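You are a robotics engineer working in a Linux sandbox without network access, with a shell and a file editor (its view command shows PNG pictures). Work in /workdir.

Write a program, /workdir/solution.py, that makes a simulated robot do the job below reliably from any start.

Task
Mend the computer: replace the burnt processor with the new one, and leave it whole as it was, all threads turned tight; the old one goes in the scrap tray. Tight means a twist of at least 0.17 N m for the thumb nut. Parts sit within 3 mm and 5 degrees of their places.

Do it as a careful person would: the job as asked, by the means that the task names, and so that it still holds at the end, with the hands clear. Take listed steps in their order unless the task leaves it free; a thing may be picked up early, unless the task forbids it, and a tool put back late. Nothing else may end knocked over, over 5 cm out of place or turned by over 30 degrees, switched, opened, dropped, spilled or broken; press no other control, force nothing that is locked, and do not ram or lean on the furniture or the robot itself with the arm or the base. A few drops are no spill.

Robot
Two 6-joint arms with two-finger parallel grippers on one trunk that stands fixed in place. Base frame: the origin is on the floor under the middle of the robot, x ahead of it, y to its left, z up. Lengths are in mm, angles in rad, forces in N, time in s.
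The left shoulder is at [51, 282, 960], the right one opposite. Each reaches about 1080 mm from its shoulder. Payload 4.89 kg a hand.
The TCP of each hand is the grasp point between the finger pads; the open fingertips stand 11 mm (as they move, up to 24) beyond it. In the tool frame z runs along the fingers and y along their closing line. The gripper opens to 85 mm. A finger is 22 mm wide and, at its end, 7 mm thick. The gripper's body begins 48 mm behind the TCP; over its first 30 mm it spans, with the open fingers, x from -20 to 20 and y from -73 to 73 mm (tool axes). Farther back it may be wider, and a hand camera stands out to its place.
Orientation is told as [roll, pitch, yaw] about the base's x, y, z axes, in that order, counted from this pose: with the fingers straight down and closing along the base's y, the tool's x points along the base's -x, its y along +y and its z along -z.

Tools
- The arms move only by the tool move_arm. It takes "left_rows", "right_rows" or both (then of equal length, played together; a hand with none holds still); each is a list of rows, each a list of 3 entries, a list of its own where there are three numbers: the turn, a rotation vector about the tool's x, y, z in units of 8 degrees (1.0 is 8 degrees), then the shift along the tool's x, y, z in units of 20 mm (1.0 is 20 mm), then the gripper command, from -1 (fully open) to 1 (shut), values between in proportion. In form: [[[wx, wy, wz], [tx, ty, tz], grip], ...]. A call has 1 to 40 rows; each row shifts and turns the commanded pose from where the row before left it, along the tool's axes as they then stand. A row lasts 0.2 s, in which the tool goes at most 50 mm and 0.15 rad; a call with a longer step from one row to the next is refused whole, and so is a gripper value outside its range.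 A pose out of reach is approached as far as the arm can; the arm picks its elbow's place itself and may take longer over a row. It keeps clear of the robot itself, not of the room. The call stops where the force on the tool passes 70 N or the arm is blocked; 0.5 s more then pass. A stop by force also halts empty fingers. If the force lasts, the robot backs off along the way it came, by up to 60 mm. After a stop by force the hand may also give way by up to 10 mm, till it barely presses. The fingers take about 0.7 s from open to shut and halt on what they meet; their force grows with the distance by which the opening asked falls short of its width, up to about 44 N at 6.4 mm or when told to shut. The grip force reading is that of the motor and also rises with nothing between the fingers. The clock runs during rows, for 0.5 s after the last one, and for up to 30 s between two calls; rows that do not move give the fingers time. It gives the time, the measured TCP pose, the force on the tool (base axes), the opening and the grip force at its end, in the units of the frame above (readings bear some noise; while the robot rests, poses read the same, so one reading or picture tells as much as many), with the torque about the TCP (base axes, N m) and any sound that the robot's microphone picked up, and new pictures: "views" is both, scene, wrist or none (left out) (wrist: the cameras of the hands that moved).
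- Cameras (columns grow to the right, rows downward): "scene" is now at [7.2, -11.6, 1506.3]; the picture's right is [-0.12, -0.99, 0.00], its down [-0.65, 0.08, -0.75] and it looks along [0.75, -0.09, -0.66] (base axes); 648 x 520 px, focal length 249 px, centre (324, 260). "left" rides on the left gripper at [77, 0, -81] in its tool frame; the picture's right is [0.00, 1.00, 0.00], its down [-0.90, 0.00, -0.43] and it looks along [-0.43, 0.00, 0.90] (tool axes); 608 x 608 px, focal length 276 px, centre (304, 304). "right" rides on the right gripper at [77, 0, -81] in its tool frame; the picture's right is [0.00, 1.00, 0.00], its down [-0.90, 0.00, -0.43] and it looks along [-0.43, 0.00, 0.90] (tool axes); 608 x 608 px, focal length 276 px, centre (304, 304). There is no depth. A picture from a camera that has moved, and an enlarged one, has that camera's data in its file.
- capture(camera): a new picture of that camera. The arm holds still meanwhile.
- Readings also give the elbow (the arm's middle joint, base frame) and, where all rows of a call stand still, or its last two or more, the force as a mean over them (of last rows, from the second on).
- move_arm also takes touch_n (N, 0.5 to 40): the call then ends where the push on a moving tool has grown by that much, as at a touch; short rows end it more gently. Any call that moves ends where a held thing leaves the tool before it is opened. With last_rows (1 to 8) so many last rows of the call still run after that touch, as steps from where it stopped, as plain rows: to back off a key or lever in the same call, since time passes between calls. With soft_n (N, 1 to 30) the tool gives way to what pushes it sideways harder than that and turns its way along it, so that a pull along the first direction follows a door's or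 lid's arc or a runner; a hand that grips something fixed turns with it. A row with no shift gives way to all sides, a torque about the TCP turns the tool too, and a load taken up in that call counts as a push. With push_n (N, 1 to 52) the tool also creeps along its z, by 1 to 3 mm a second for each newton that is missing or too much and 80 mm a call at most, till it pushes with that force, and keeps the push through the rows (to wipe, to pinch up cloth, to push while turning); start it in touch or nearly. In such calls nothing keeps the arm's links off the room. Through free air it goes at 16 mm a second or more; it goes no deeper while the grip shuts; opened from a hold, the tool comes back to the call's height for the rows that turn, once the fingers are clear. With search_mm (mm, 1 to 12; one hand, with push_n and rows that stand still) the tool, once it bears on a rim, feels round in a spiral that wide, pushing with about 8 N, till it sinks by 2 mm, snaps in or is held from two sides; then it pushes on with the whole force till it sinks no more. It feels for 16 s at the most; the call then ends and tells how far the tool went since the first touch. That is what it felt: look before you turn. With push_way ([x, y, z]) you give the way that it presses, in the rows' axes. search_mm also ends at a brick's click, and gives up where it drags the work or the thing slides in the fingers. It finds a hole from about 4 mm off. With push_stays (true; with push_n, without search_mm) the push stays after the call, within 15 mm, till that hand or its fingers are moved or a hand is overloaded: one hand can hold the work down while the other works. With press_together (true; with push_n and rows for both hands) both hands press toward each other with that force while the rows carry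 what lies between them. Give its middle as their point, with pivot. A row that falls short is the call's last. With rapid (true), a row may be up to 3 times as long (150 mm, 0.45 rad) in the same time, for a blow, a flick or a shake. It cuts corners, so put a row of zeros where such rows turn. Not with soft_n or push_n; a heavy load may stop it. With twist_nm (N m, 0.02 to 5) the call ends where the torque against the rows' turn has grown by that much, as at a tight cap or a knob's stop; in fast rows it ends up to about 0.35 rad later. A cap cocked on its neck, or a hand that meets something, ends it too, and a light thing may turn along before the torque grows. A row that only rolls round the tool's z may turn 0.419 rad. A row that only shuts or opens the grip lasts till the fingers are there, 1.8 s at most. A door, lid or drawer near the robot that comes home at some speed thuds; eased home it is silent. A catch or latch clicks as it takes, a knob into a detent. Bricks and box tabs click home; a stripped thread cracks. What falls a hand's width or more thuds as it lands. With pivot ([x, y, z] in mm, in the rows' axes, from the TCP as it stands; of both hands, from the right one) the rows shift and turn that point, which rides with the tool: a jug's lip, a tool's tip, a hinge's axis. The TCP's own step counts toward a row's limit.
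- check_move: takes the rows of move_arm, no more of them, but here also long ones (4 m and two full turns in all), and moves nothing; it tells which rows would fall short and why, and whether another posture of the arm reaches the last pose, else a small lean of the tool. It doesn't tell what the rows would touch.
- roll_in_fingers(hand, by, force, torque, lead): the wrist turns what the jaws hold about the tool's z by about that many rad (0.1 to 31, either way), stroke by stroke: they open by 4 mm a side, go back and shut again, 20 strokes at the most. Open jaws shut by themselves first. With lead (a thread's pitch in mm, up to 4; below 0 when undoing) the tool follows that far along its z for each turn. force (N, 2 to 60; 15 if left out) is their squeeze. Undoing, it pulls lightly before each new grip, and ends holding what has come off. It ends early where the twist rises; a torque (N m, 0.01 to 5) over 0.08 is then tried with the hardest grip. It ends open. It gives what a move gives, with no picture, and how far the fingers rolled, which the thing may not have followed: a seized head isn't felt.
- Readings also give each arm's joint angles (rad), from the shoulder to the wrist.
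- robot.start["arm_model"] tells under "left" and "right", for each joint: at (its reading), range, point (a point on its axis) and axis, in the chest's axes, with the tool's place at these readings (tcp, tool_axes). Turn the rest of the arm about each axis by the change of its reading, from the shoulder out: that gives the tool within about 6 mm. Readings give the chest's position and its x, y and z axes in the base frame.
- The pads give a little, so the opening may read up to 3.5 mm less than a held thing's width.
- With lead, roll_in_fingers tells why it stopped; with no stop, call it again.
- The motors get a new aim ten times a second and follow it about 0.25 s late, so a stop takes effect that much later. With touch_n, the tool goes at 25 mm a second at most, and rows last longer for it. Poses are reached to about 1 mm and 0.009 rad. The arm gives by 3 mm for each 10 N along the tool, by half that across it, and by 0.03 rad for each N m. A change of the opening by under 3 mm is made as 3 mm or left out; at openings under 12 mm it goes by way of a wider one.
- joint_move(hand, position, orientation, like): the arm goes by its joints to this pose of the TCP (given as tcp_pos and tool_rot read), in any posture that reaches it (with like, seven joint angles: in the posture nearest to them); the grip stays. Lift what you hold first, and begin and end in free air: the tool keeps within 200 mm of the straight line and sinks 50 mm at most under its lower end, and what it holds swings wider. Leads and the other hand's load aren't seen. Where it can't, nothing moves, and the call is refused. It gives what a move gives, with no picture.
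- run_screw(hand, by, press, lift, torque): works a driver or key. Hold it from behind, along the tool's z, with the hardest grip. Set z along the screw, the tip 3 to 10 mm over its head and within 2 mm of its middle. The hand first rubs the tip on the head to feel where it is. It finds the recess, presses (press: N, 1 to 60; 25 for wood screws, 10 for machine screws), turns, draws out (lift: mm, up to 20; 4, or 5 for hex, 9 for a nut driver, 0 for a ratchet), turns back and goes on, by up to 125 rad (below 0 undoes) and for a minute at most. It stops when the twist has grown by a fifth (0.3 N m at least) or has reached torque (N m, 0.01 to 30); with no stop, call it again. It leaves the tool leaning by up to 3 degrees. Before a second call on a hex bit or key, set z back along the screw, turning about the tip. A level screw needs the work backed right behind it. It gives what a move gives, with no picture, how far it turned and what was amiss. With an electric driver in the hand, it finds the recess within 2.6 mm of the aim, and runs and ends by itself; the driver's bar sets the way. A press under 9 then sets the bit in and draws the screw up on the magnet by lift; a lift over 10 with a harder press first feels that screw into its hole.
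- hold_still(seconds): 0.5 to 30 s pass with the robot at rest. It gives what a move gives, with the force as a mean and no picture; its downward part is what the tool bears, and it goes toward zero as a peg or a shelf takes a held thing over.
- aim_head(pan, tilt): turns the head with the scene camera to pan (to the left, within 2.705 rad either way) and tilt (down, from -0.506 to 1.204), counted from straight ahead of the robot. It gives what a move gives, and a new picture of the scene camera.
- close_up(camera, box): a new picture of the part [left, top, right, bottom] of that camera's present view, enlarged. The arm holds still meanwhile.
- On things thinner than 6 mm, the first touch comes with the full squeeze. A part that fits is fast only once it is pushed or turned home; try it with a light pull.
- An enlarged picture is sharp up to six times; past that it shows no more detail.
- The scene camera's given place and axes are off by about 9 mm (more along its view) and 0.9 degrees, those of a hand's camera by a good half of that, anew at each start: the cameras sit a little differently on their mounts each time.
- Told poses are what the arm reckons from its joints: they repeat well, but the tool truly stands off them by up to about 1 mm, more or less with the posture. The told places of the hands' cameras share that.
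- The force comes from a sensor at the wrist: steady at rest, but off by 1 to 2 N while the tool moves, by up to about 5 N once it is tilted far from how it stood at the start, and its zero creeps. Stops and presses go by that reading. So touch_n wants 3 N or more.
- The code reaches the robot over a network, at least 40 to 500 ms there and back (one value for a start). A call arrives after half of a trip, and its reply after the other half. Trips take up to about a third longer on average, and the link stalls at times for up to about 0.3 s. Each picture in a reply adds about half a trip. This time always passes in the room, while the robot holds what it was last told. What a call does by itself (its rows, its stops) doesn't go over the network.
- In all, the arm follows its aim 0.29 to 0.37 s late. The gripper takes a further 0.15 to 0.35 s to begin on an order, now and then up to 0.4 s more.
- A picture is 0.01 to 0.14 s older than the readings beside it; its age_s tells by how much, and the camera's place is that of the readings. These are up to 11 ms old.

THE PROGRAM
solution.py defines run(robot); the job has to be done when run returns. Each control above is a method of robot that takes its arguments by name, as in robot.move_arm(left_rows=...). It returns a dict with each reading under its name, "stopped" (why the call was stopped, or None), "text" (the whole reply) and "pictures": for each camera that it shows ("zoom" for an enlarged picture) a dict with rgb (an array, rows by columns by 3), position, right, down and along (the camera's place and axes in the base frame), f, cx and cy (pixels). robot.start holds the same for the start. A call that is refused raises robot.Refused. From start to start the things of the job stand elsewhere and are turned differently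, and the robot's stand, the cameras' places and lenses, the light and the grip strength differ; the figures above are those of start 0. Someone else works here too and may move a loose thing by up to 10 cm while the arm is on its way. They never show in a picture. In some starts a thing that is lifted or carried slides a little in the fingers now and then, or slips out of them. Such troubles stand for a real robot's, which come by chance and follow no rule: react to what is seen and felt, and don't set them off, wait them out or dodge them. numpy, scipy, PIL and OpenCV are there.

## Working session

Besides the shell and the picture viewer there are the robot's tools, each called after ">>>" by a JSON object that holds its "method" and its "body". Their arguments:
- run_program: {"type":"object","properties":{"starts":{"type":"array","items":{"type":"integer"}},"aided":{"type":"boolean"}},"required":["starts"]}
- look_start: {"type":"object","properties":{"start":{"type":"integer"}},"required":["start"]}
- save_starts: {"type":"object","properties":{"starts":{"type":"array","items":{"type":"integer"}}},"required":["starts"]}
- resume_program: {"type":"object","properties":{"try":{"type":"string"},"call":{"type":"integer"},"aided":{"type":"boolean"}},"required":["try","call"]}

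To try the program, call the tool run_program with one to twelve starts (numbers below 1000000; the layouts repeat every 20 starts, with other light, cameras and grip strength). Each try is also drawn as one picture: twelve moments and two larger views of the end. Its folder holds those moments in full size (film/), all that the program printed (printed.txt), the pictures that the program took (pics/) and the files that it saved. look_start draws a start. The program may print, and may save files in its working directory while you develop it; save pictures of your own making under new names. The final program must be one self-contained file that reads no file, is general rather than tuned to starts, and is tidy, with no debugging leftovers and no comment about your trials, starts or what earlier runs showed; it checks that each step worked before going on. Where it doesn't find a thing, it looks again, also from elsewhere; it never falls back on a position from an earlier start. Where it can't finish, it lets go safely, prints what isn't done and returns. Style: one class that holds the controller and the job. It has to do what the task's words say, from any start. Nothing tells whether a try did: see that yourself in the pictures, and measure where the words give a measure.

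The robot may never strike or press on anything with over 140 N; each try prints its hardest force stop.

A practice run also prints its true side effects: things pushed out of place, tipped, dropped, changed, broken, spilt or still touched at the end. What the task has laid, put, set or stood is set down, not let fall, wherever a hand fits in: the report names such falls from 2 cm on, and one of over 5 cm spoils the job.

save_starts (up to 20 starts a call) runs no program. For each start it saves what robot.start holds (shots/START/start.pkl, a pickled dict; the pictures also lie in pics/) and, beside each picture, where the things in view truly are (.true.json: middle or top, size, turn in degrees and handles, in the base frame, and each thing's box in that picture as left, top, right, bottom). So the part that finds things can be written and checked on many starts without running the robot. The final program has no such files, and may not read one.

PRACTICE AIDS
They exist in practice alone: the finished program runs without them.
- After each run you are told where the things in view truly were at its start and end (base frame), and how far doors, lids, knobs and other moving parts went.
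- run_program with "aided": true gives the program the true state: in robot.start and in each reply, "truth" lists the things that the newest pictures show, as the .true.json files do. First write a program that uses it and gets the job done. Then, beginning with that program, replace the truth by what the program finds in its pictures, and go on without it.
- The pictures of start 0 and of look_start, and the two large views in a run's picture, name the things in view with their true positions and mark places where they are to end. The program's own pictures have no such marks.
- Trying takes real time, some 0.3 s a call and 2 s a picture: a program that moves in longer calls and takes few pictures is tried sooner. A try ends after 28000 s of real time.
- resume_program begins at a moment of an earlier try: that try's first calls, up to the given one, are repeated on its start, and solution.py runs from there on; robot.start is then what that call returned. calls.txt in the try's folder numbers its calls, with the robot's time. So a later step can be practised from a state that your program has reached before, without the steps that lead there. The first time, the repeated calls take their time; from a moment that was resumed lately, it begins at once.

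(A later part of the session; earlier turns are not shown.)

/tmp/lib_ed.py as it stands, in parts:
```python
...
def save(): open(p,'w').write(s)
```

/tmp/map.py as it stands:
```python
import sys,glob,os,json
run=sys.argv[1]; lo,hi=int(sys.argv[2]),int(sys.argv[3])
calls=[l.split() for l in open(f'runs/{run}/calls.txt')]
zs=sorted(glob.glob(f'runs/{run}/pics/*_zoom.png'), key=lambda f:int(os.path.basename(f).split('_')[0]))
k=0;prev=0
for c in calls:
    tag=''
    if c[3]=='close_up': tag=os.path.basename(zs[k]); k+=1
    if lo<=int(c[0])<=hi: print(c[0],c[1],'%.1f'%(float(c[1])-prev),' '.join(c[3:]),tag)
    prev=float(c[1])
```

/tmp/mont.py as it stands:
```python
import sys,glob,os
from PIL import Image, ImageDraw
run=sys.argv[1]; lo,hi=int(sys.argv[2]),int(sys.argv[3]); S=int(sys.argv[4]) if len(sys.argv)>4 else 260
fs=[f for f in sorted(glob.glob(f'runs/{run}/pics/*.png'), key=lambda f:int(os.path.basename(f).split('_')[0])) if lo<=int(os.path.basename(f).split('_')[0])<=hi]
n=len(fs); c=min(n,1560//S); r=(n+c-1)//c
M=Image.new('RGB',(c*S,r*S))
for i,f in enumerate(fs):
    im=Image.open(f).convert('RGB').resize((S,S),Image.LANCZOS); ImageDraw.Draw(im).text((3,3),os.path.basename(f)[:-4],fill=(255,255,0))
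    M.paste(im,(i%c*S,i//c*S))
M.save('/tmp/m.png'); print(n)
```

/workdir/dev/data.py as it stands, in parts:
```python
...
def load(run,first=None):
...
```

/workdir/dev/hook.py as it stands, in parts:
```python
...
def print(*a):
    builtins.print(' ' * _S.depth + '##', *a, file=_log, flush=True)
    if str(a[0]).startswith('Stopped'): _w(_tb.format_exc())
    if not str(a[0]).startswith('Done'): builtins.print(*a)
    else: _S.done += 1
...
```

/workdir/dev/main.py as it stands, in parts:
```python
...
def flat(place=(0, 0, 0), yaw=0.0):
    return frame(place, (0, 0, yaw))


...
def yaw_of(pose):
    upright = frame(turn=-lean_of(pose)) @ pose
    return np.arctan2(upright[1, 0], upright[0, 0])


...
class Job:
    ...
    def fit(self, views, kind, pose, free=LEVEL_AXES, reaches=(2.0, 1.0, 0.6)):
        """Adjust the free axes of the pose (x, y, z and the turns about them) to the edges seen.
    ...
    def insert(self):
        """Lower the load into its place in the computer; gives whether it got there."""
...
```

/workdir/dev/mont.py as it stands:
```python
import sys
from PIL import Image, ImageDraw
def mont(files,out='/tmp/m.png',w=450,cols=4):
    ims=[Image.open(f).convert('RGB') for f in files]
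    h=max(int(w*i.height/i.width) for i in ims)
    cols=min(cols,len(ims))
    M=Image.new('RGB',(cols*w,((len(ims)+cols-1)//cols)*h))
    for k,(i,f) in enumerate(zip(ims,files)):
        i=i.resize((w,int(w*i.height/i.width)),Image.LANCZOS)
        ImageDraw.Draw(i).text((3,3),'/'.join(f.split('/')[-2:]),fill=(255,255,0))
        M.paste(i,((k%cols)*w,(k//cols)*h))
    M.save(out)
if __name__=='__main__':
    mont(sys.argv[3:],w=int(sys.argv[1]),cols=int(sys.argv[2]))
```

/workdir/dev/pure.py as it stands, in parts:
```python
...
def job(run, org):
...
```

View /workdir/runs/040_start506/film.png

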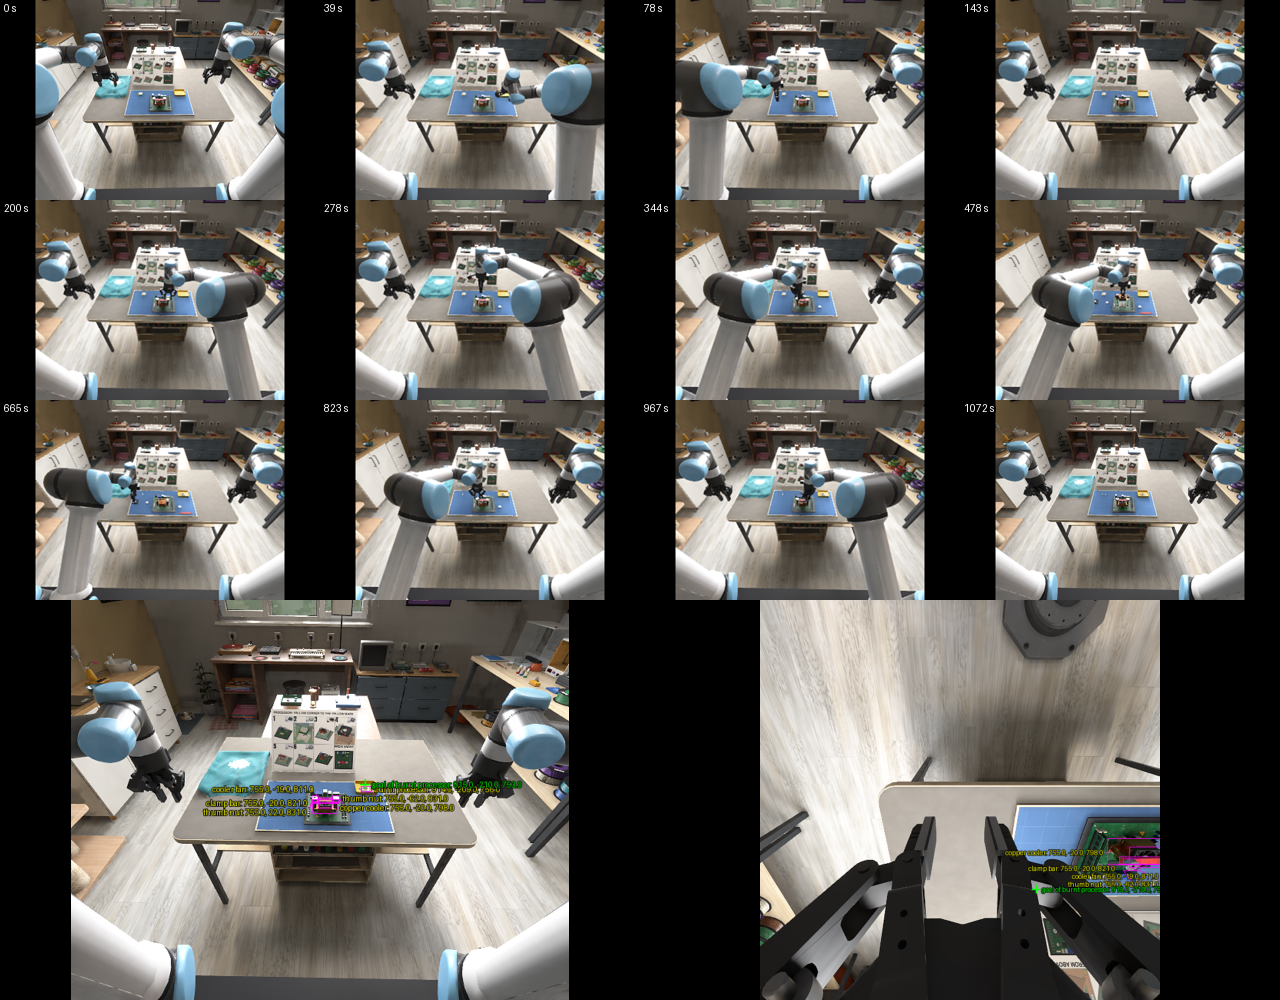

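```bash
cd /workdir; cat > /tmp/ns.py <<'EOF'
import glob,os
from PIL import Image, ImageDraw
rows=[]
for s,c in ((500,385),(503,440),(508,430)):
    run=f'runs/040_start{s}'
    calls=[l.split() for l in open(run+'/calls.txt')]
    fs=sorted(glob.glob(run+'/pics/*.png'), key=lambda f:int(os.path.basename(f).split('_')[0]))
    pc=[int(x[0]) for x in calls if x[3] in('close_up','capture','aim_head')]
    fs=fs[-len(pc):]
    k=pc.index(c); rows.append([(s,pc[i],fs[i]) for i in range(k-5,k+3)])
S=200; M=Image.new('RGB',(8*S,3*S))
for r,row in enumerate(rows):
    for i,(s,c,f) in enumerate(row):
        im=Image.open(f).convert('RGB').resize((S,S),Image.LANCZOS); ImageDraw.Draw(im).text((3,3),f'{s} call {c}',fill=(255,255,0)); M.paste(im,(i*S,r*S))
M.save('/tmp/m.png')
EOF
python3 /tmp/ns.py
```

```text
(no output)
```

View /tmp/m.png

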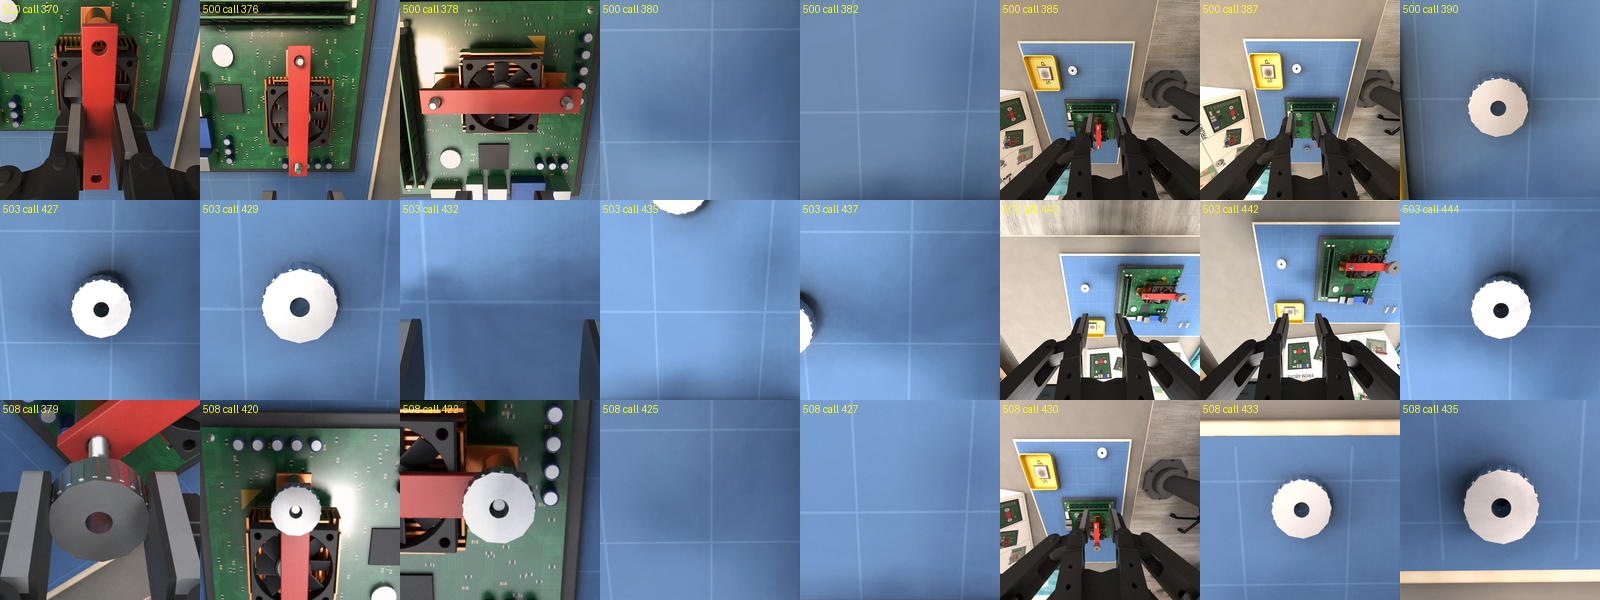

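>>> {"method": "run_program", "body": {"starts": [512,513,514,515,516,517,518,519,522,523]}}

```text
start 512: the program ran to its end; ended at 1083 s after 537 calls; force stops 0; side effects: none; picture: runs/041_start512/film.png
truly, at the start (base frame, mm): new processor middle [905.0, 100.0, 760.0], turned -90.0 degrees; copper cooler middle [755.0, -70.0, 798.0], turned -90.0 degrees; cooler fan middle [755.0, -70.0, 811.0], turned -90.0 degrees; clamp bar middle [755.0, -70.0, 821.0], turned -90.0 degrees; thumb nut middle [755.0, -28.0, 831.0], turned -90.0 degrees; thumb nut middle [755.0, -112.0, 831.0], turned -90.0 degrees; retro scrap top [915.0, -260.0, 753.0], turned -90.0 degrees; computer mainboard middle [780.0, -80.0, 791.0], turned -90.0 degrees; computer work board middle [815.0, -70.0, 748.0], turned -90.0 degrees; scrap tray middle [915.0, -260.0, 760.0], turned -90.0 degrees
truly, at the end (base frame, mm): new processor middle [755.0, -71.0, 776.0], turned -90.0 degrees; copper cooler middle [755.0, -71.0, 798.0], turned -90.0 degrees; cooler fan middle [755.0, -71.0, 811.0], turned -90.0 degrees; clamp bar middle [755.0, -70.0, 821.0], turned -90.0 degrees; thumb nut middle [755.0, -28.0, 831.0], turned -74.0 degrees; thumb nut middle [755.0, -112.0, 831.0], turned -143.0 degrees; burnt processor middle [914.0, -260.0, 756.0], turned -180.0 degrees; retro scrap top [915.0, -260.0, 753.0], turned -90.0 degrees
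Done: find the computer, the new processor and the tray
Done: take off the second nut
Done: take off the first nut
Done: take off the clamp bar
Done: take off the fan
Done: take off the cooler
Done: scrap the burnt processor
Done: read the mark of the socket
Done: fit the new processor
Done: put back the cooler
Done: put back the fan
Done: put back the clamp bar
Done: put back the first nut
Done: put back the second nut
The nut bore a twist of 0.27 N m.
Done: tighten the first nut
The nut bore a twist of 0.28 N m.
Done: tighten the second nut
Done: see that the burnt processor is still in the tray

start 513: the program ran to its end; ended at 519 s after 249 calls; force stops 0; side effects: none; picture: runs/041_start513/film.png
truly, at the start (base frame, mm): new processor middle [905.0, 150.0, 760.0], turned -90.0 degrees; copper cooler middle [755.0, -20.0, 798.0], turned -90.0 degrees; cooler fan middle [755.0, -20.0, 811.0], turned -90.0 degrees; clamp bar middle [755.0, -20.0, 821.0], turned -90.0 degrees; thumb nut middle [755.0, 22.0, 831.0], turned -90.0 degrees; thumb nut middle [755.0, -62.0, 831.0], turned -90.0 degrees; retro scrap top [915.0, -210.0, 753.0], turned -90.0 degrees
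truly, at the end (base frame, mm): new processor middle [905.0, 150.0, 760.0], turned -90.0 degrees; copper cooler middle [714.0, 188.0, 777.0], turned -91.0 degrees; cooler fan middle [804.0, 214.0, 755.0], turned -90.0 degrees; clamp bar middle [685.0, -205.0, 752.0], turned -90.0 degrees; thumb nut middle [714.0, 151.0, 758.0], turned -145.0 degrees; thumb nut middle [745.0, -176.0, 756.0], turned 176.0 degrees; burnt processor middle [755.0, -20.0, 776.0], turned -90.0 degrees; retro scrap top [915.0, -210.0, 753.0], turned -90.0 degrees
Done: find the computer, the new processor and the tray
Done: take off the second nut
Done: take off the first nut
Done: take off the clamp bar
Done: take off the fan
Stopped: there is no free place for the cooler
Not done: take off the cooler; scrap the burnt processor; read the mark of the socket; fit the new processor; put back the cooler; put back the fan; put back the clamp bar; put back the first nut; put back the second nut; tighten the first nut; tighten the second nut; see that the burnt processor is still in the tray

start 514: the program ran to its end; ended at 1186 s after 579 calls; force stops 0; side effects: none; picture: runs/041_start514/film.png
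truly, at the start (base frame, mm): new processor middle [905.0, 200.0, 760.0], turned -90.0 degrees; copper cooler middle [755.0, 30.0, 798.0], turned -90.0 degrees; cooler fan middle [755.0, 30.0, 811.0], turned -90.0 degrees; clamp bar middle [755.0, 30.0, 821.0], turned -90.0 degrees; thumb nut middle [755.0, 72.0, 831.0], turned -90.0 degrees; thumb nut middle [755.0, -12.0, 831.0], turned -90.0 degrees; retro scrap top [915.0, -160.0, 753.0], turned -90.0 degrees
truly, at the end (base frame, mm): copper cooler middle [753.0, 32.0, 798.0], turned -92.0 degrees; cooler fan middle [753.0, 32.0, 811.0], turned -92.0 degrees; clamp bar middle [754.0, 32.0, 821.0], turned -91.0 degrees; thumb nut middle [754.0, 74.0, 831.0], turned 55.0 degrees; thumb nut middle [753.0, -10.0, 831.0], turned 54.0 degrees; burnt processor middle [915.0, -159.0, 756.0], turned 180.0 degrees; retro scrap top [915.0, -160.0, 753.0], turned -90.0 degrees
Done: find the computer, the new processor and the tray
Done: take off the second nut
Done: take off the first nut
Done: take off the clamp bar
Done: take off the fan
Done: take off the cooler
Done: scrap the burnt processor
Done: read the mark of the socket
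Done: fit the new processor
Done: put back the cooler
Done: put back the fan
Done: put back the clamp bar
Looking for the first nut.
Done: put back the first nut
Done: put back the second nut
The nut bore a twist of 0.33 N m.
Done: tighten the first nut
The nut bore a twist of 0.28 N m.
Done: tighten the second nut
Done: see that the burnt processor is still in the tray

start 515: the program ran to its end; ended at 1144 s after 561 calls; force stops 0; side effects: none; picture: runs/041_start515/film.png
truly, at the start (base frame, mm): new processor middle [905.0, 50.0, 760.0], turned -90.0 degrees; copper cooler middle [755.0, -120.0, 798.0], turned -90.0 degrees; cooler fan middle [755.0, -120.0, 811.0], turned -90.0 degrees; clamp bar middle [755.0, -120.0, 821.0], turned -90.0 degrees; thumb nut middle [755.0, -78.0, 831.0], turned -90.0 degrees; thumb nut middle [755.0, -162.0, 831.0], turned -90.0 degrees; retro scrap top [915.0, -310.0, 753.0], turned -90.0 degrees; computer mainboard middle [780.0, -130.0, 791.0], turned -90.0 degrees; computer work board middle [815.0, -120.0, 748.0], turned -90.0 degrees
truly, at the end (base frame, mm): new processor middle [755.0, -120.0, 776.0], turned -90.0 degrees; copper cooler middle [755.0, -120.0, 798.0], turned -90.0 degrees; cooler fan middle [755.0, -120.0, 811.0], turned -91.0 degrees; clamp bar middle [755.0, -120.0, 821.0], turned -90.0 degrees; thumb nut middle [755.0, -78.0, 831.0], turned -128.0 degrees; thumb nut middle [755.0, -162.0, 831.0], turned 50.0 degrees; burnt processor middle [916.0, -310.0, 756.0], turned 0.0 degrees; retro scrap top [915.0, -310.0, 753.0], turned -90.0 degrees
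Done: find the computer, the new processor and the tray
Done: take off the second nut
Done: take off the first nut
Done: take off the clamp bar
Done: take off the fan
Done: take off the cooler
Done: scrap the burnt processor
Done: read the mark of the socket
Done: fit the new processor
Done: put back the cooler
Done: put back the fan
Done: put back the clamp bar
Looking for the first nut.
Done: put back the first nut
Done: put back the second nut
The nut bore a twist of 0.29 N m.
Done: tighten the first nut
The nut bore a twist of 0.29 N m.
Done: tighten the second nut
Done: see that the burnt processor is still in the tray

start 516: the program ran to its end; ended at 1087 s after 561 calls; force stops 0; side effects: none; picture: runs/041_start516/film.png
truly, at the start (base frame, mm): new processor middle [905.0, 50.0, 760.0], turned -90.0 degrees; copper cooler middle [755.0, -120.0, 798.0], turned -90.0 degrees; cooler fan middle [755.0, -120.0, 811.0], turned -90.0 degrees; clamp bar middle [755.0, -120.0, 821.0], turned -90.0 degrees; thumb nut middle [755.0, -78.0, 831.0], turned -90.0 degrees; thumb nut middle [755.0, -162.0, 831.0], turned -90.0 degrees; retro scrap top [915.0, -310.0, 753.0], turned -90.0 degrees
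truly, at the end (base frame, mm): new processor middle [755.0, -120.0, 776.0], turned -90.0 degrees; copper cooler middle [755.0, -119.0, 798.0], turned -90.0 degrees; cooler fan middle [755.0, -120.0, 811.0], turned -90.0 degrees; clamp bar middle [756.0, -119.0, 821.0], turned -90.0 degrees; thumb nut middle [755.0, -78.0, 831.0], turned -128.0 degrees; thumb nut middle [755.0, -162.0, 831.0], turned -68.0 degrees; burnt processor middle [916.0, -309.0, 756.0], turned 179.0 degrees; retro scrap top [915.0, -310.0, 753.0], turned -90.0 degrees
Done: find the computer, the new processor and the tray
Done: take off the second nut
Done: take off the first nut
Done: take off the clamp bar
Done: take off the fan
Done: take off the cooler
Done: scrap the burnt processor
Done: read the mark of the socket
Done: fit the new processor
Done: put back the cooler
Done: put back the fan
Done: put back the clamp bar
Done: put back the first nut
Done: put back the second nut
The nut bore a twist of 0.29 N m.
Done: tighten the first nut
The nut bore a twist of 0.29 N m.
Done: tighten the second nut
Done: see that the burnt processor is still in the tray

start 517: the program ran to its end; ended at 1272 s after 529 calls; force stops 0; side effects: none; picture: runs/041_start517/film.png
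truly, at the start (base frame, mm): new processor middle [905.0, 150.0, 760.0], turned -90.0 degrees; copper cooler middle [755.0, -20.0, 798.0], turned -90.0 degrees; cooler fan middle [755.0, -20.0, 811.0], turned -90.0 degrees; clamp bar middle [755.0, -20.0, 821.0], turned -90.0 degrees; thumb nut middle [755.0, 22.0, 831.0], turned -90.0 degrees; thumb nut middle [755.0, -62.0, 831.0], turned -90.0 degrees; retro scrap top [915.0, -210.0, 753.0], turned -90.0 degrees; computer mainboard middle [780.0, -30.0, 791.0], turned -90.0 degrees; scrap tray middle [915.0, -210.0, 760.0], turned -90.0 degrees; computer work board middle [815.0, -20.0, 748.0], turned -90.0 degrees
truly, at the end (base frame, mm): new processor middle [754.0, -20.0, 776.0], turned -90.0 degrees; copper cooler middle [755.0, -21.0, 798.0], turned -90.0 degrees; cooler fan middle [754.0, -21.0, 811.0], turned -90.0 degrees; clamp bar middle [755.0, -20.0, 821.0], turned -90.0 degrees; thumb nut middle [754.0, 22.0, 831.0], turned -128.0 degrees; thumb nut middle [755.0, -62.0, 831.0], turned 39.0 degrees; burnt processor middle [915.0, -210.0, 756.0], turned -179.0 degrees; retro scrap top [915.0, -210.0, 753.0], turned -90.0 degrees
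Done: find the computer, the new processor and the tray
Done: take off the second nut
Done: take off the first nut
Done: take off the clamp bar
Done: take off the fan
Done: take off the cooler
Done: scrap the burnt processor
Done: read the mark of the socket
Done: fit the new processor
Done: put back the cooler
Done: put back the fan
Done: put back the clamp bar
Done: put back the first nut
Done: put back the second nut
The nut bore a twist of 0.29 N m.
Done: tighten the first nut
The nut bore a twist of 0.28 N m.
Done: tighten the second nut
Done: see that the burnt processor is still in the tray

start 518: the program ran to its end; ended at 1303 s after 530 calls; force stops 0; side effects: none; picture: runs/041_start518/film.png
truly, at the start (base frame, mm): new processor middle [905.0, 150.0, 760.0], turned -90.0 degrees; copper cooler middle [755.0, -20.0, 798.0], turned -90.0 degrees; cooler fan middle [755.0, -20.0, 811.0], turned -90.0 degrees; clamp bar middle [755.0, -20.0, 821.0], turned -90.0 degrees; thumb nut middle [755.0, 22.0, 831.0], turned -90.0 degrees; thumb nut middle [755.0, -62.0, 831.0], turned -90.0 degrees; retro scrap top [915.0, -210.0, 753.0], turned -90.0 degrees; computer mainboard middle [780.0, -30.0, 791.0], turned -90.0 degrees
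truly, at the end (base frame, mm): new processor middle [755.0, -20.0, 776.0], turned -90.0 degrees; copper cooler middle [755.0, -20.0, 798.0], turned -90.0 degrees; cooler fan middle [755.0, -20.0, 811.0], turned -90.0 degrees; clamp bar middle [755.0, -20.0, 821.0], turned -90.0 degrees; thumb nut middle [755.0, 22.0, 831.0], turned 51.0 degrees; thumb nut middle [755.0, -62.0, 831.0], turned -128.0 degrees; burnt processor middle [915.0, -209.0, 756.0], turned -180.0 degrees; retro scrap top [915.0, -210.0, 753.0], turned -90.0 degrees
Done: find the computer, the new processor and the tray
Done: take off the second nut
Done: take off the first nut
Done: take off the clamp bar
Done: take off the fan
Done: take off the cooler
Done: scrap the burnt processor
Done: read the mark of the socket
Done: fit the new processor
Done: put back the cooler
Done: put back the fan
Done: put back the clamp bar
Done: put back the first nut
Done: put back the second nut
The nut bore a twist of 0.29 N m.
Done: tighten the first nut
The nut bore a twist of 0.30 N m.
Done: tighten the second nut
Done: see that the burnt processor is still in the tray

start 519: the program ran to its end; ended at 1129 s after 540 calls; force stops 0; side effects: none; picture: runs/041_start519/film.png
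truly, at the start (base frame, mm): new processor middle [905.0, 150.0, 760.0], turned -90.0 degrees; copper cooler middle [755.0, -20.0, 798.0], turned -90.0 degrees; cooler fan middle [755.0, -20.0, 811.0], turned -90.0 degrees; clamp bar middle [755.0, -20.0, 821.0], turned -90.0 degrees; thumb nut middle [755.0, 22.0, 831.0], turned -90.0 degrees; thumb nut middle [755.0, -62.0, 831.0], turned -90.0 degrees; retro scrap top [915.0, -210.0, 753.0], turned -90.0 degrees; computer mainboard middle [780.0, -30.0, 791.0], turned -90.0 degrees; computer work board middle [815.0, -20.0, 748.0], turned -90.0 degrees
truly, at the end (base frame, mm): new processor middle [755.0, -20.0, 776.0], turned -90.0 degrees; copper cooler middle [755.0, -20.0, 798.0], turned -90.0 degrees; cooler fan middle [755.0, -20.0, 811.0], turned -91.0 degrees; clamp bar middle [755.0, -20.0, 821.0], turned -90.0 degrees; thumb nut middle [755.0, 22.0, 831.0], turned 50.0 degrees; thumb nut middle [755.0, -62.0, 831.0], turned -126.0 degrees; burnt processor middle [914.0, -210.0, 756.0], turned -180.0 degrees; retro scrap top [915.0, -210.0, 753.0], turned -90.0 degrees
Done: find the computer, the new processor and the tray
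Done: take off the second nut
Done: take off the first nut
Done: take off the clamp bar
Done: take off the fan
Done: take off the cooler
Done: scrap the burnt processor
Done: read the mark of the socket
Done: fit the new processor
Done: put back the cooler
Done: put back the fan
Done: put back the clamp bar
Done: put back the first nut
Done: put back the second nut
The nut bore a twist of 0.30 N m.
Done: tighten the first nut
The nut bore a twist of 0.28 N m.
Done: tighten the second nut
Done: see that the burnt processor is still in the tray

start 522: the program ran to its end; ended at 1478 s after 591 calls; force stops 0; side effects: none; picture: runs/041_start522/film.png
truly, at the start (base frame, mm): new processor middle [905.0, 150.0, 760.0], turned -90.0 degrees; copper cooler middle [755.0, -20.0, 798.0], turned -90.0 degrees; cooler fan middle [755.0, -20.0, 811.0], turned -90.0 degrees; clamp bar middle [755.0, -20.0, 821.0], turned -90.0 degrees; thumb nut middle [755.0, 22.0, 831.0], turned -90.0 degrees; thumb nut middle [755.0, -62.0, 831.0], turned -90.0 degrees; retro scrap top [915.0, -210.0, 753.0], turned -90.0 degrees; computer mainboard middle [780.0, -30.0, 791.0], turned -90.0 degrees; computer work board middle [815.0, -20.0, 748.0], turned -90.0 degrees
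truly, at the end (base frame, mm): copper cooler middle [754.0, -21.0, 798.0], turned -90.0 degrees; cooler fan middle [754.0, -20.0, 811.0], turned -90.0 degrees; clamp bar middle [754.0, -20.0, 821.0], turned -90.0 degrees; thumb nut middle [755.0, 21.0, 831.0], turned 52.0 degrees; thumb nut middle [755.0, -63.0, 831.0], turned -128.0 degrees; burnt processor middle [915.0, -210.0, 756.0], turned -180.0 degrees; retro scrap top [915.0, -210.0, 753.0], turned -90.0 degrees
Done: find the computer, the new processor and the tray
Done: take off the second nut
Done: take off the first nut
Done: take off the clamp bar
Done: take off the fan
Done: take off the cooler
Done: scrap the burnt processor
Done: read the mark of the socket
The new processor has slipped out of the fingers.
Done: fit the new processor
Done: put back the cooler
Done: put back the fan
Done: put back the clamp bar
Looking for the first nut.
Done: put back the first nut
Done: put back the second nut
The nut bore a twist of 0.28 N m.
Done: tighten the first nut
The nut bore a twist of 0.29 N m.
Done: tighten the second nut
Done: see that the burnt processor is still in the tray

start 523: the program ran to its end; ended at 1150 s after 551 calls; force stops 0; side effects: none; picture: runs/041_start523/film.png
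truly, at the start (base frame, mm): new processor middle [905.0, 150.0, 760.0], turned -90.0 degrees; copper cooler middle [755.0, -20.0, 798.0], turned -90.0 degrees; cooler fan middle [755.0, -20.0, 811.0], turned -90.0 degrees; clamp bar middle [755.0, -20.0, 821.0], turned -90.0 degrees; thumb nut middle [755.0, 22.0, 831.0], turned -90.0 degrees; thumb nut middle [755.0, -62.0, 831.0], turned -90.0 degrees; retro scrap top [915.0, -210.0, 753.0], turned -90.0 degrees; computer mainboard middle [780.0, -30.0, 791.0], turned -90.0 degrees
truly, at the end (base frame, mm): new processor middle [755.0, -20.0, 776.0], turned -90.0 degrees; copper cooler middle [756.0, -20.0, 798.0], turned -90.0 degrees; cooler fan middle [755.0, -21.0, 811.0], turned -90.0 degrees; clamp bar middle [755.0, -20.0, 821.0], turned -90.0 degrees; thumb nut middle [755.0, 22.0, 831.0], turned 55.0 degrees; thumb nut middle [755.0, -62.0, 831.0], turned 68.0 degrees; burnt processor middle [915.0, -210.0, 756.0], turned 180.0 degrees; retro scrap top [915.0, -210.0, 753.0], turned -90.0 degrees
Done: find the computer, the new processor and the tray
Done: take off the second nut
Done: take off the first nut
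Done: take off the clamp bar
Done: take off the fan
Done: take off the cooler
Done: scrap the burnt processor
Done: read the mark of the socket
Done: fit the new processor
Done: put back the cooler
Done: put back the fan
Done: put back the clamp bar
Done: put back the first nut
The second nut has slipped out of the fingers.
Done: put back the second nut
The nut bore a twist of 0.29 N m.
Done: tighten the first nut
The nut bore a twist of 0.27 N m.
Done: tighten the second nut
Done: see that the burnt processor is still in the tray
```

```bash
cd /workdir; python3 /tmp/map.py 041_start513 95 249 | awk '$5!="" || $3>4' | tr '\n' ';' | cut -c1-2500; echo; ls runs/041_start513/pics | tail -45 | tr '\n' ' '; python3 /tmp/mont.py 041_start513 100 260 250
```

```text
111 252.1 6.4 move_arm ;113 254.2 0.1 close_up 139_zoom.png;119 264.5 0.1 close_up 146_zoom.png;120 270.5 6.0 move_arm ;121 270.6 0.1 close_up 149_zoom.png;122 277.8 7.2 move_arm ;123 283.6 5.8 move_arm ;124 283.8 0.2 close_up 152_zoom.png;166 372.3 4.8 move_arm ;168 374.5 0.3 close_up 201_zoom.png;174 384.9 0.1 close_up 208_zoom.png;175 391.1 6.2 move_arm ;176 391.2 0.1 close_up 210_zoom.png;178 394.6 0.2 close_up 212_zoom.png;186 408.4 0.2 close_up 221_zoom.png;192 418.3 0.2 close_up 227_zoom.png;193 424.5 6.2 move_arm ;194 424.6 0.1 close_up 230_zoom.png;197 429.4 0.1 close_up 233_zoom.png;205 443.7 0.1 close_up 241_zoom.png;207 446.0 0.1 close_up 243_zoom.png;213 456.4 0.2 close_up 250_zoom.png;214 462.5 6.1 move_arm ;215 462.7 0.2 close_up 252_zoom.png;217 465.9 0.2 close_up 254_zoom.png;225 483.7 0.2 close_up 263_zoom.png;231 491.4 0.2 close_up 269_zoom.png;237 499.8 0.2 close_up 276_zoom.png;243 507.7 0.2 close_up 282_zoom.png;

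086_zoom.png 089_zoom.json 089_zoom.png 139_zoom.json 139_zoom.png 146_zoom.json 146_zoom.png 149_zoom.json 149_zoom.png 152_zoom.json 152_zoom.png 201_zoom.json 201_zoom.png 208_zoom.json 208_zoom.png 210_zoom.json 210_zoom.png 212_zoom.json 212_zoom.png 221_zoom.json 221_zoom.png 227_zoom.json 227_zoom.png 230_zoom.json 230_zoom.png 233_zoom.json 233_zoom.png 241_zoom.json 241_zoom.png 243_zoom.json 243_zoom.png 250_zoom.json 250_zoom.png 252_zoom.json 252_zoom.png 254_zoom.json 254_zoom.png 263_zoom.json 263_zoom.png 269_zoom.json 269_zoom.png 276_zoom.json 276_zoom.png 282_zoom.json 282_zoom.png 17
```

View /tmp/m.png

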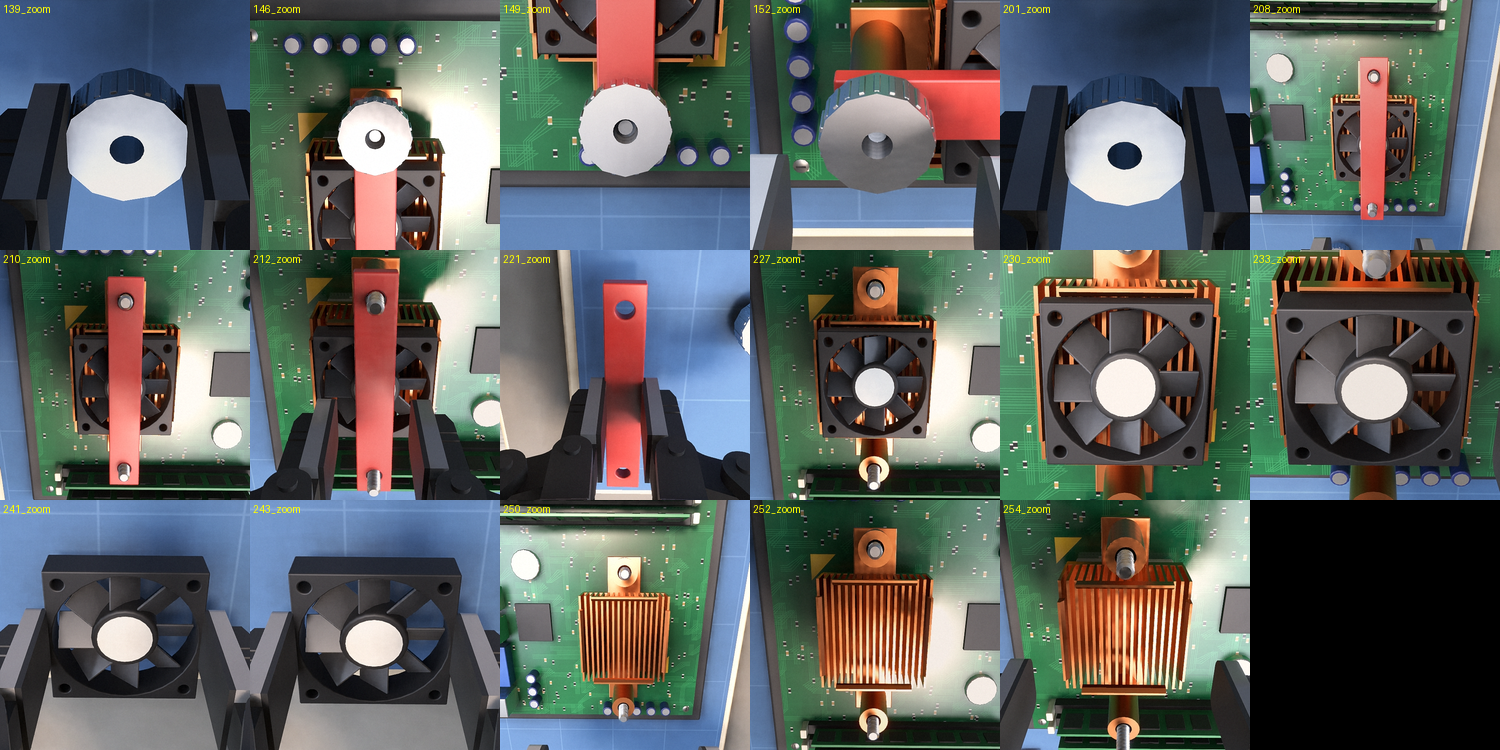

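View /workdir/runs/041_start513/film.png

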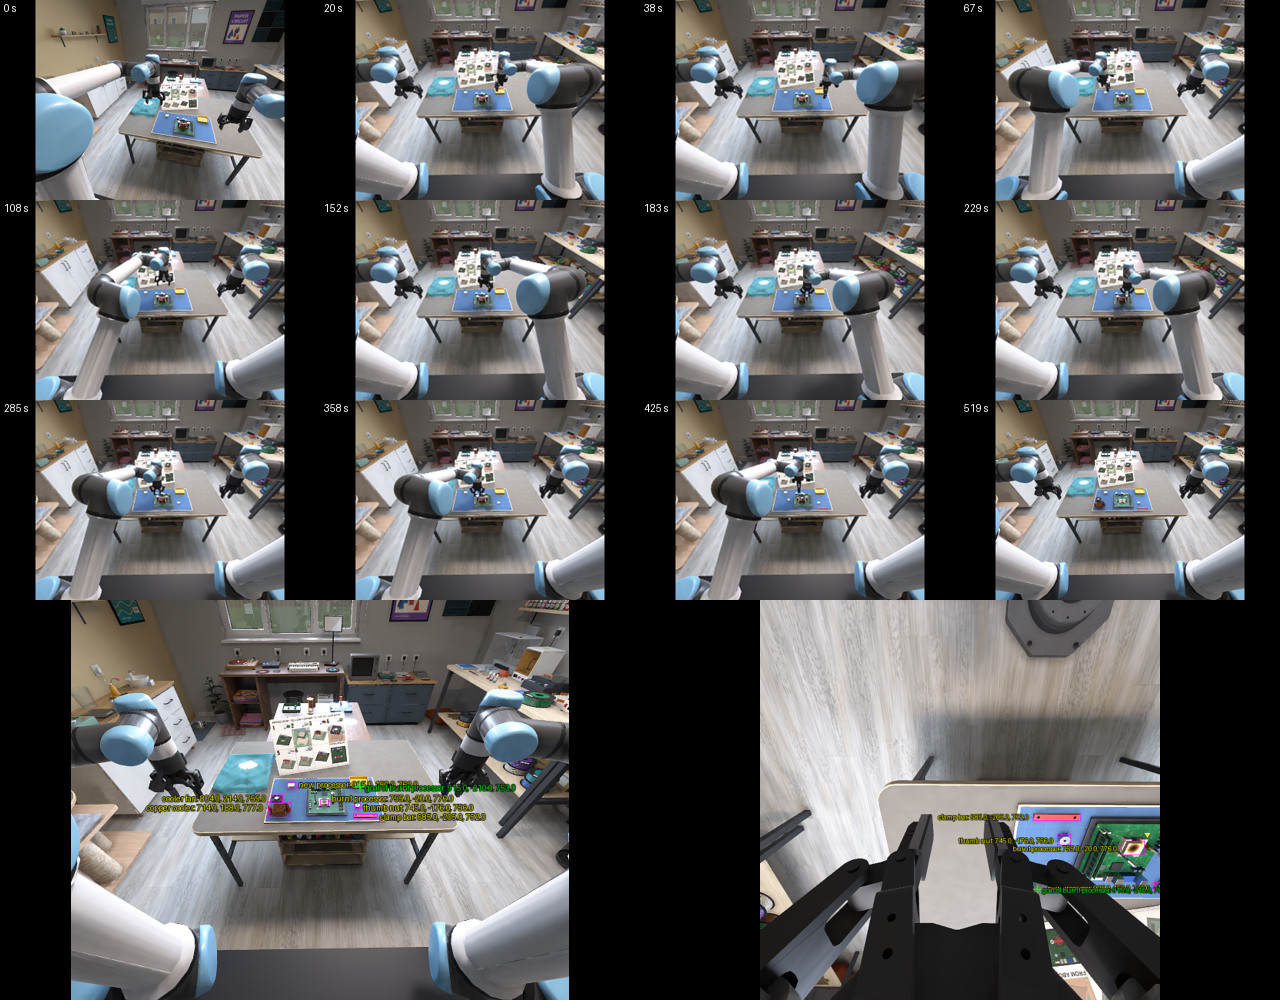

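```bash
cd /workdir; python3 /tmp/mont.py 041_start513 260 290 390; python3 /tmp/map.py 041_start513 217 249 | tr '\n' ';'; echo; for n in 201 263 269 276 282; do python3 -c "
import json;p=json.load(open('runs/041_start513/pics/${n}_zoom.json'));print($n,p['position'],p['along'],p['f'])"; done
```

```text
4
217 465.9 0.2 close_up 254_zoom.png;218 467.3 1.4 move_arm ;219 471.3 4.0 move_arm ;220 473.4 2.1 move_arm ;221 477.4 4.0 move_arm ;222 478.8 1.4 move_arm ;223 481.6 2.8 move_arm ;224 483.5 1.9 move_arm ;225 483.7 0.2 close_up 263_zoom.png;226 485.4 1.7 move_arm ;227 486.6 1.2 move_arm ;228 487.7 1.1 move_arm ;229 489.3 1.6 move_arm ;230 491.2 1.9 move_arm ;231 491.4 0.2 close_up 269_zoom.png;232 493.1 1.7 move_arm ;233 494.4 1.3 move_arm ;234 496.1 1.7 move_arm ;235 497.7 1.6 move_arm ;236 499.6 1.9 move_arm ;237 499.8 0.2 close_up 276_zoom.png;238 501.6 1.8 move_arm ;239 502.8 1.2 move_arm ;240 504.0 1.2 move_arm ;241 505.6 1.6 move_arm ;242 507.5 1.9 move_arm ;243 507.7 0.2 close_up 282_zoom.png;244 509.4 1.7 move_arm ;245 510.7 1.3 move_arm ;246 511.9 1.2 move_arm ;247 513.4 1.5 move_arm ;248 514.6 1.2 move_arm ;249 518.6 4.0 move_arm ;
201 [712.6, 110.0, 877.7] [0.4283, -0.0035, -0.9036] 1581.8
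263 [700.4, 231.3, 878.9] [-0.0012, -0.4325, -0.9017] 614.2
269 [714.2, 261.9, 877.6] [-0.0016, -0.4404, -0.8978] 611.9
276 [699.0, 231.6, 877.2] [-0.002, -0.4402, -0.8979] 609.7
282 [714.8, 261.8, 877.6] [-0.0017, -0.4404, -0.8978] 609.7
```

View /tmp/m.png

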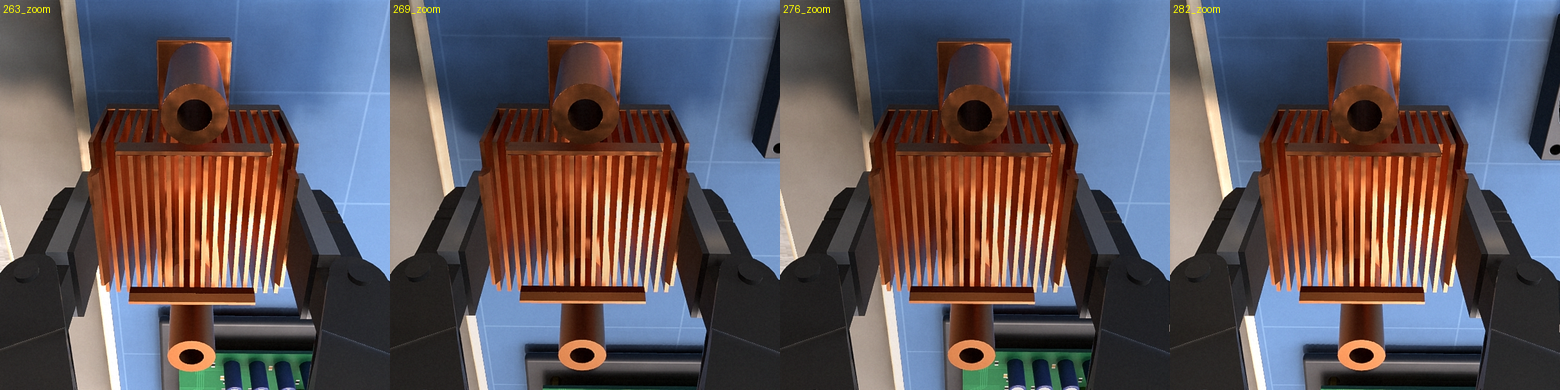

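```bash
cd /workdir; export OMP_NUM_THREADS=1; cat > /tmp/b514.py <<'EOF'
import sys; sys.path.insert(0,'/workdir/dev')
from pure import *
run='041_start514'
j=job(run,(815.4,30,749)); print(j.miss)
calls=[l.split() for l in open(f'runs/{run}/calls.txt')]
zs=sorted(glob.glob(f'runs/{run}/pics/*_zoom.png'), key=lambda f:int(os.path.basename(f).split('_')[0]))
cs=[int(c[0]) for c in calls if c[3]=='close_up']
seat=M.flat((-60.4,0,0))
for c,f in list(zip(cs,zs))[1:]:
    n=int(os.path.basename(f).split('_')[0]); best=None
    for h in M.SIDES:
        v=j.zoom(n,h)
        if v.f>900: continue
        p,s=j.fit([v],M.BOARD,seat,M.LEVEL_AXES,(4,2,1))
        if best is None or s>best[0]: best=(s,h,p)
    if best and best[0]>0.3: print(c,n,best[1],'%.2f'%best[0],np.round(best[2][:2,3]-(-60.4,0),1),round(np.degrees(M.yaw_of(best[2])),1))
EOF
python3 /tmp/b514.py 2>&1 | tail -40; python3 /tmp/map.py 041_start514 230 579 | awk '$5!="" || $3>6.5 || $4!="move_arm"' | tr '\n' ';' | cut -c1-3500
```

```text
{'left': (11, np.float64(0.12)), 'right': (10, np.float64(0.11))}
53 67 left 0.74 [0.6 0. ] 0.0
55 69 left 0.85 [1.1 0.3] -0.0
177 210 left 0.78 [0.9 0.6] -0.0
181 214 left 0.35 [ 0.8 -0.1] 0.1
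214 250 left 0.88 [1.2 0.4] -0.0
216 252 left 0.64 [0.8 0.6] -0.0
218 254 left 0.32 [ 0.8 -3.8] -0.0
266 306 right 0.66 [0.5 0.7] -0.1
291 333 left 0.89 [0.5 1.1] -0.2
293 335 left 0.62 [0.4 1.3] -0.1
320 363 left 0.55 [0.6 1.3] -0.1
328 372 left 0.86 [-0.8  2.4] -1.4
369 415 right 0.64 [-0.9  3. ] -1.3
377 424 right 0.84 [-1.2  2.8] -1.4
379 426 right 0.58 [-1.2  2.5] -1.3
233 475.8 0.1 close_up 270_zoom.png;235 482.0 0.0 close_up 273_zoom.png;237 486.0 0.1 close_up 275_zoom.png;239 492.1 0.1 close_up 277_zoom.png;242 495.9 0.1 close_up 280_zoom.png;250 509.6 0.2 close_up 289_zoom.png;251 510.5 0.9 close_up 290_zoom.png;258 521.3 0.0 close_up 297_zoom.png;260 525.6 0.1 close_up 299_zoom.png;262 528.0 0.0 close_up 301_zoom.png;264 534.2 0.1 close_up 303_zoom.png;266 537.9 0.1 close_up 306_zoom.png;268 544.0 0.1 close_up 308_zoom.png;271 553.8 0.0 close_up 311_zoom.png;273 558.0 0.1 close_up 313_zoom.png;275 562.8 0.1 close_up 315_zoom.png;283 577.3 0.1 close_up 324_zoom.png;287 599.4 17.3 move_arm ;291 604.8 0.1 close_up 333_zoom.png;293 610.2 0.1 close_up 335_zoom.png;296 617.6 0.0 close_up 338_zoom.png;300 629.9 7.4 move_arm ;304 634.4 0.1 close_up 347_zoom.png;306 638.4 0.1 close_up 349_zoom.png;308 641.7 0.1 close_up 351_zoom.png;310 645.6 0.1 close_up 353_zoom.png;312 648.2 0.0 close_up 355_zoom.png;320 661.7 0.1 close_up 363_zoom.png;324 692.1 24.7 move_arm ;328 697.0 0.1 close_up 372_zoom.png;330 703.2 0.1 close_up 375_zoom.png;332 706.9 0.1 close_up 377_zoom.png;334 710.9 0.1 close_up 379_zoom.png;337 716.8 0.1 close_up 382_zoom.png;345 729.6 0.1 close_up 390_zoom.png;351 738.0 0.1 close_up 396_zoom.png;353 744.2 0.1 close_up 399_zoom.png;355 748.0 0.1 close_up 401_zoom.png;358 757.9 0.1 close_up 404_zoom.png;361 763.8 0.1 close_up 407_zoom.png;369 774.9 0.1 close_up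 415_zoom.png;377 787.5 0.1 close_up 424_zoom.png;379 793.6 0.1 close_up 426_zoom.png;382 803.3 0.0 close_up 429_zoom.png;384 807.2 0.1 close_up 431_zoom.png;387 811.1 0.1 close_up 434_zoom.png;390 814.1 0.1 close_up 437_zoom.png;392 817.9 0.1 close_up 439_zoom.png;395 820.9 0.1 capture ;397 822.9 0.1 capture ;399 825.6 0.1 capture ;401 828.8 0.1 close_up 449_zoom.png;403 832.6 0.1 close_up 451_zoom.png;406 836.8 0.1 close_up 454_zoom.png;412 851.5 7.1 move_arm ;414 852.4 0.0 close_up 462_zoom.png;456 943.7 0.1 close_up 506_zoom.png;458 947.6 0.1 close_up 508_zoom.png;461 956.6 0.1 close_up 511_zoom.png;463 960.4 0.1 close_up 513_zoom.png;466 964.8 0.1 close_up 516_zoom.png;472 980.1 7.9 move_arm ;474 981.1 0.0 close_up 525_zoom.png;516 1075.4 0.0 close_up 568_zoom.png;518 1081.5 0.0 close_up 571_zoom.png;521 1091.2 0.1 close_up 574_zoom.png;523 1095.0 0.1 close_up 576_zoom.png;525 1098.4 0.1 close_up 578_zoom.png;530 1105.9 1.1 hold_still ;542 1118.0 0.0 close_up 595_zoom.png;544 1124.1 0.1 close_up 597_zoom.png;545 1131.9 7.8 move_arm ;546 1132.0 0.1 close_up 599_zoom.png;551 1139.4 1.1 hold_still ;572 1166.5 0.1 close_up 626_zoom.png;574 1172.8 0.0 close_up 628_zoom.png;576 1175.0 0.1 close_up 630_zoom.png;578 1181.2 0.1 close_up 632_zoom.png;
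```

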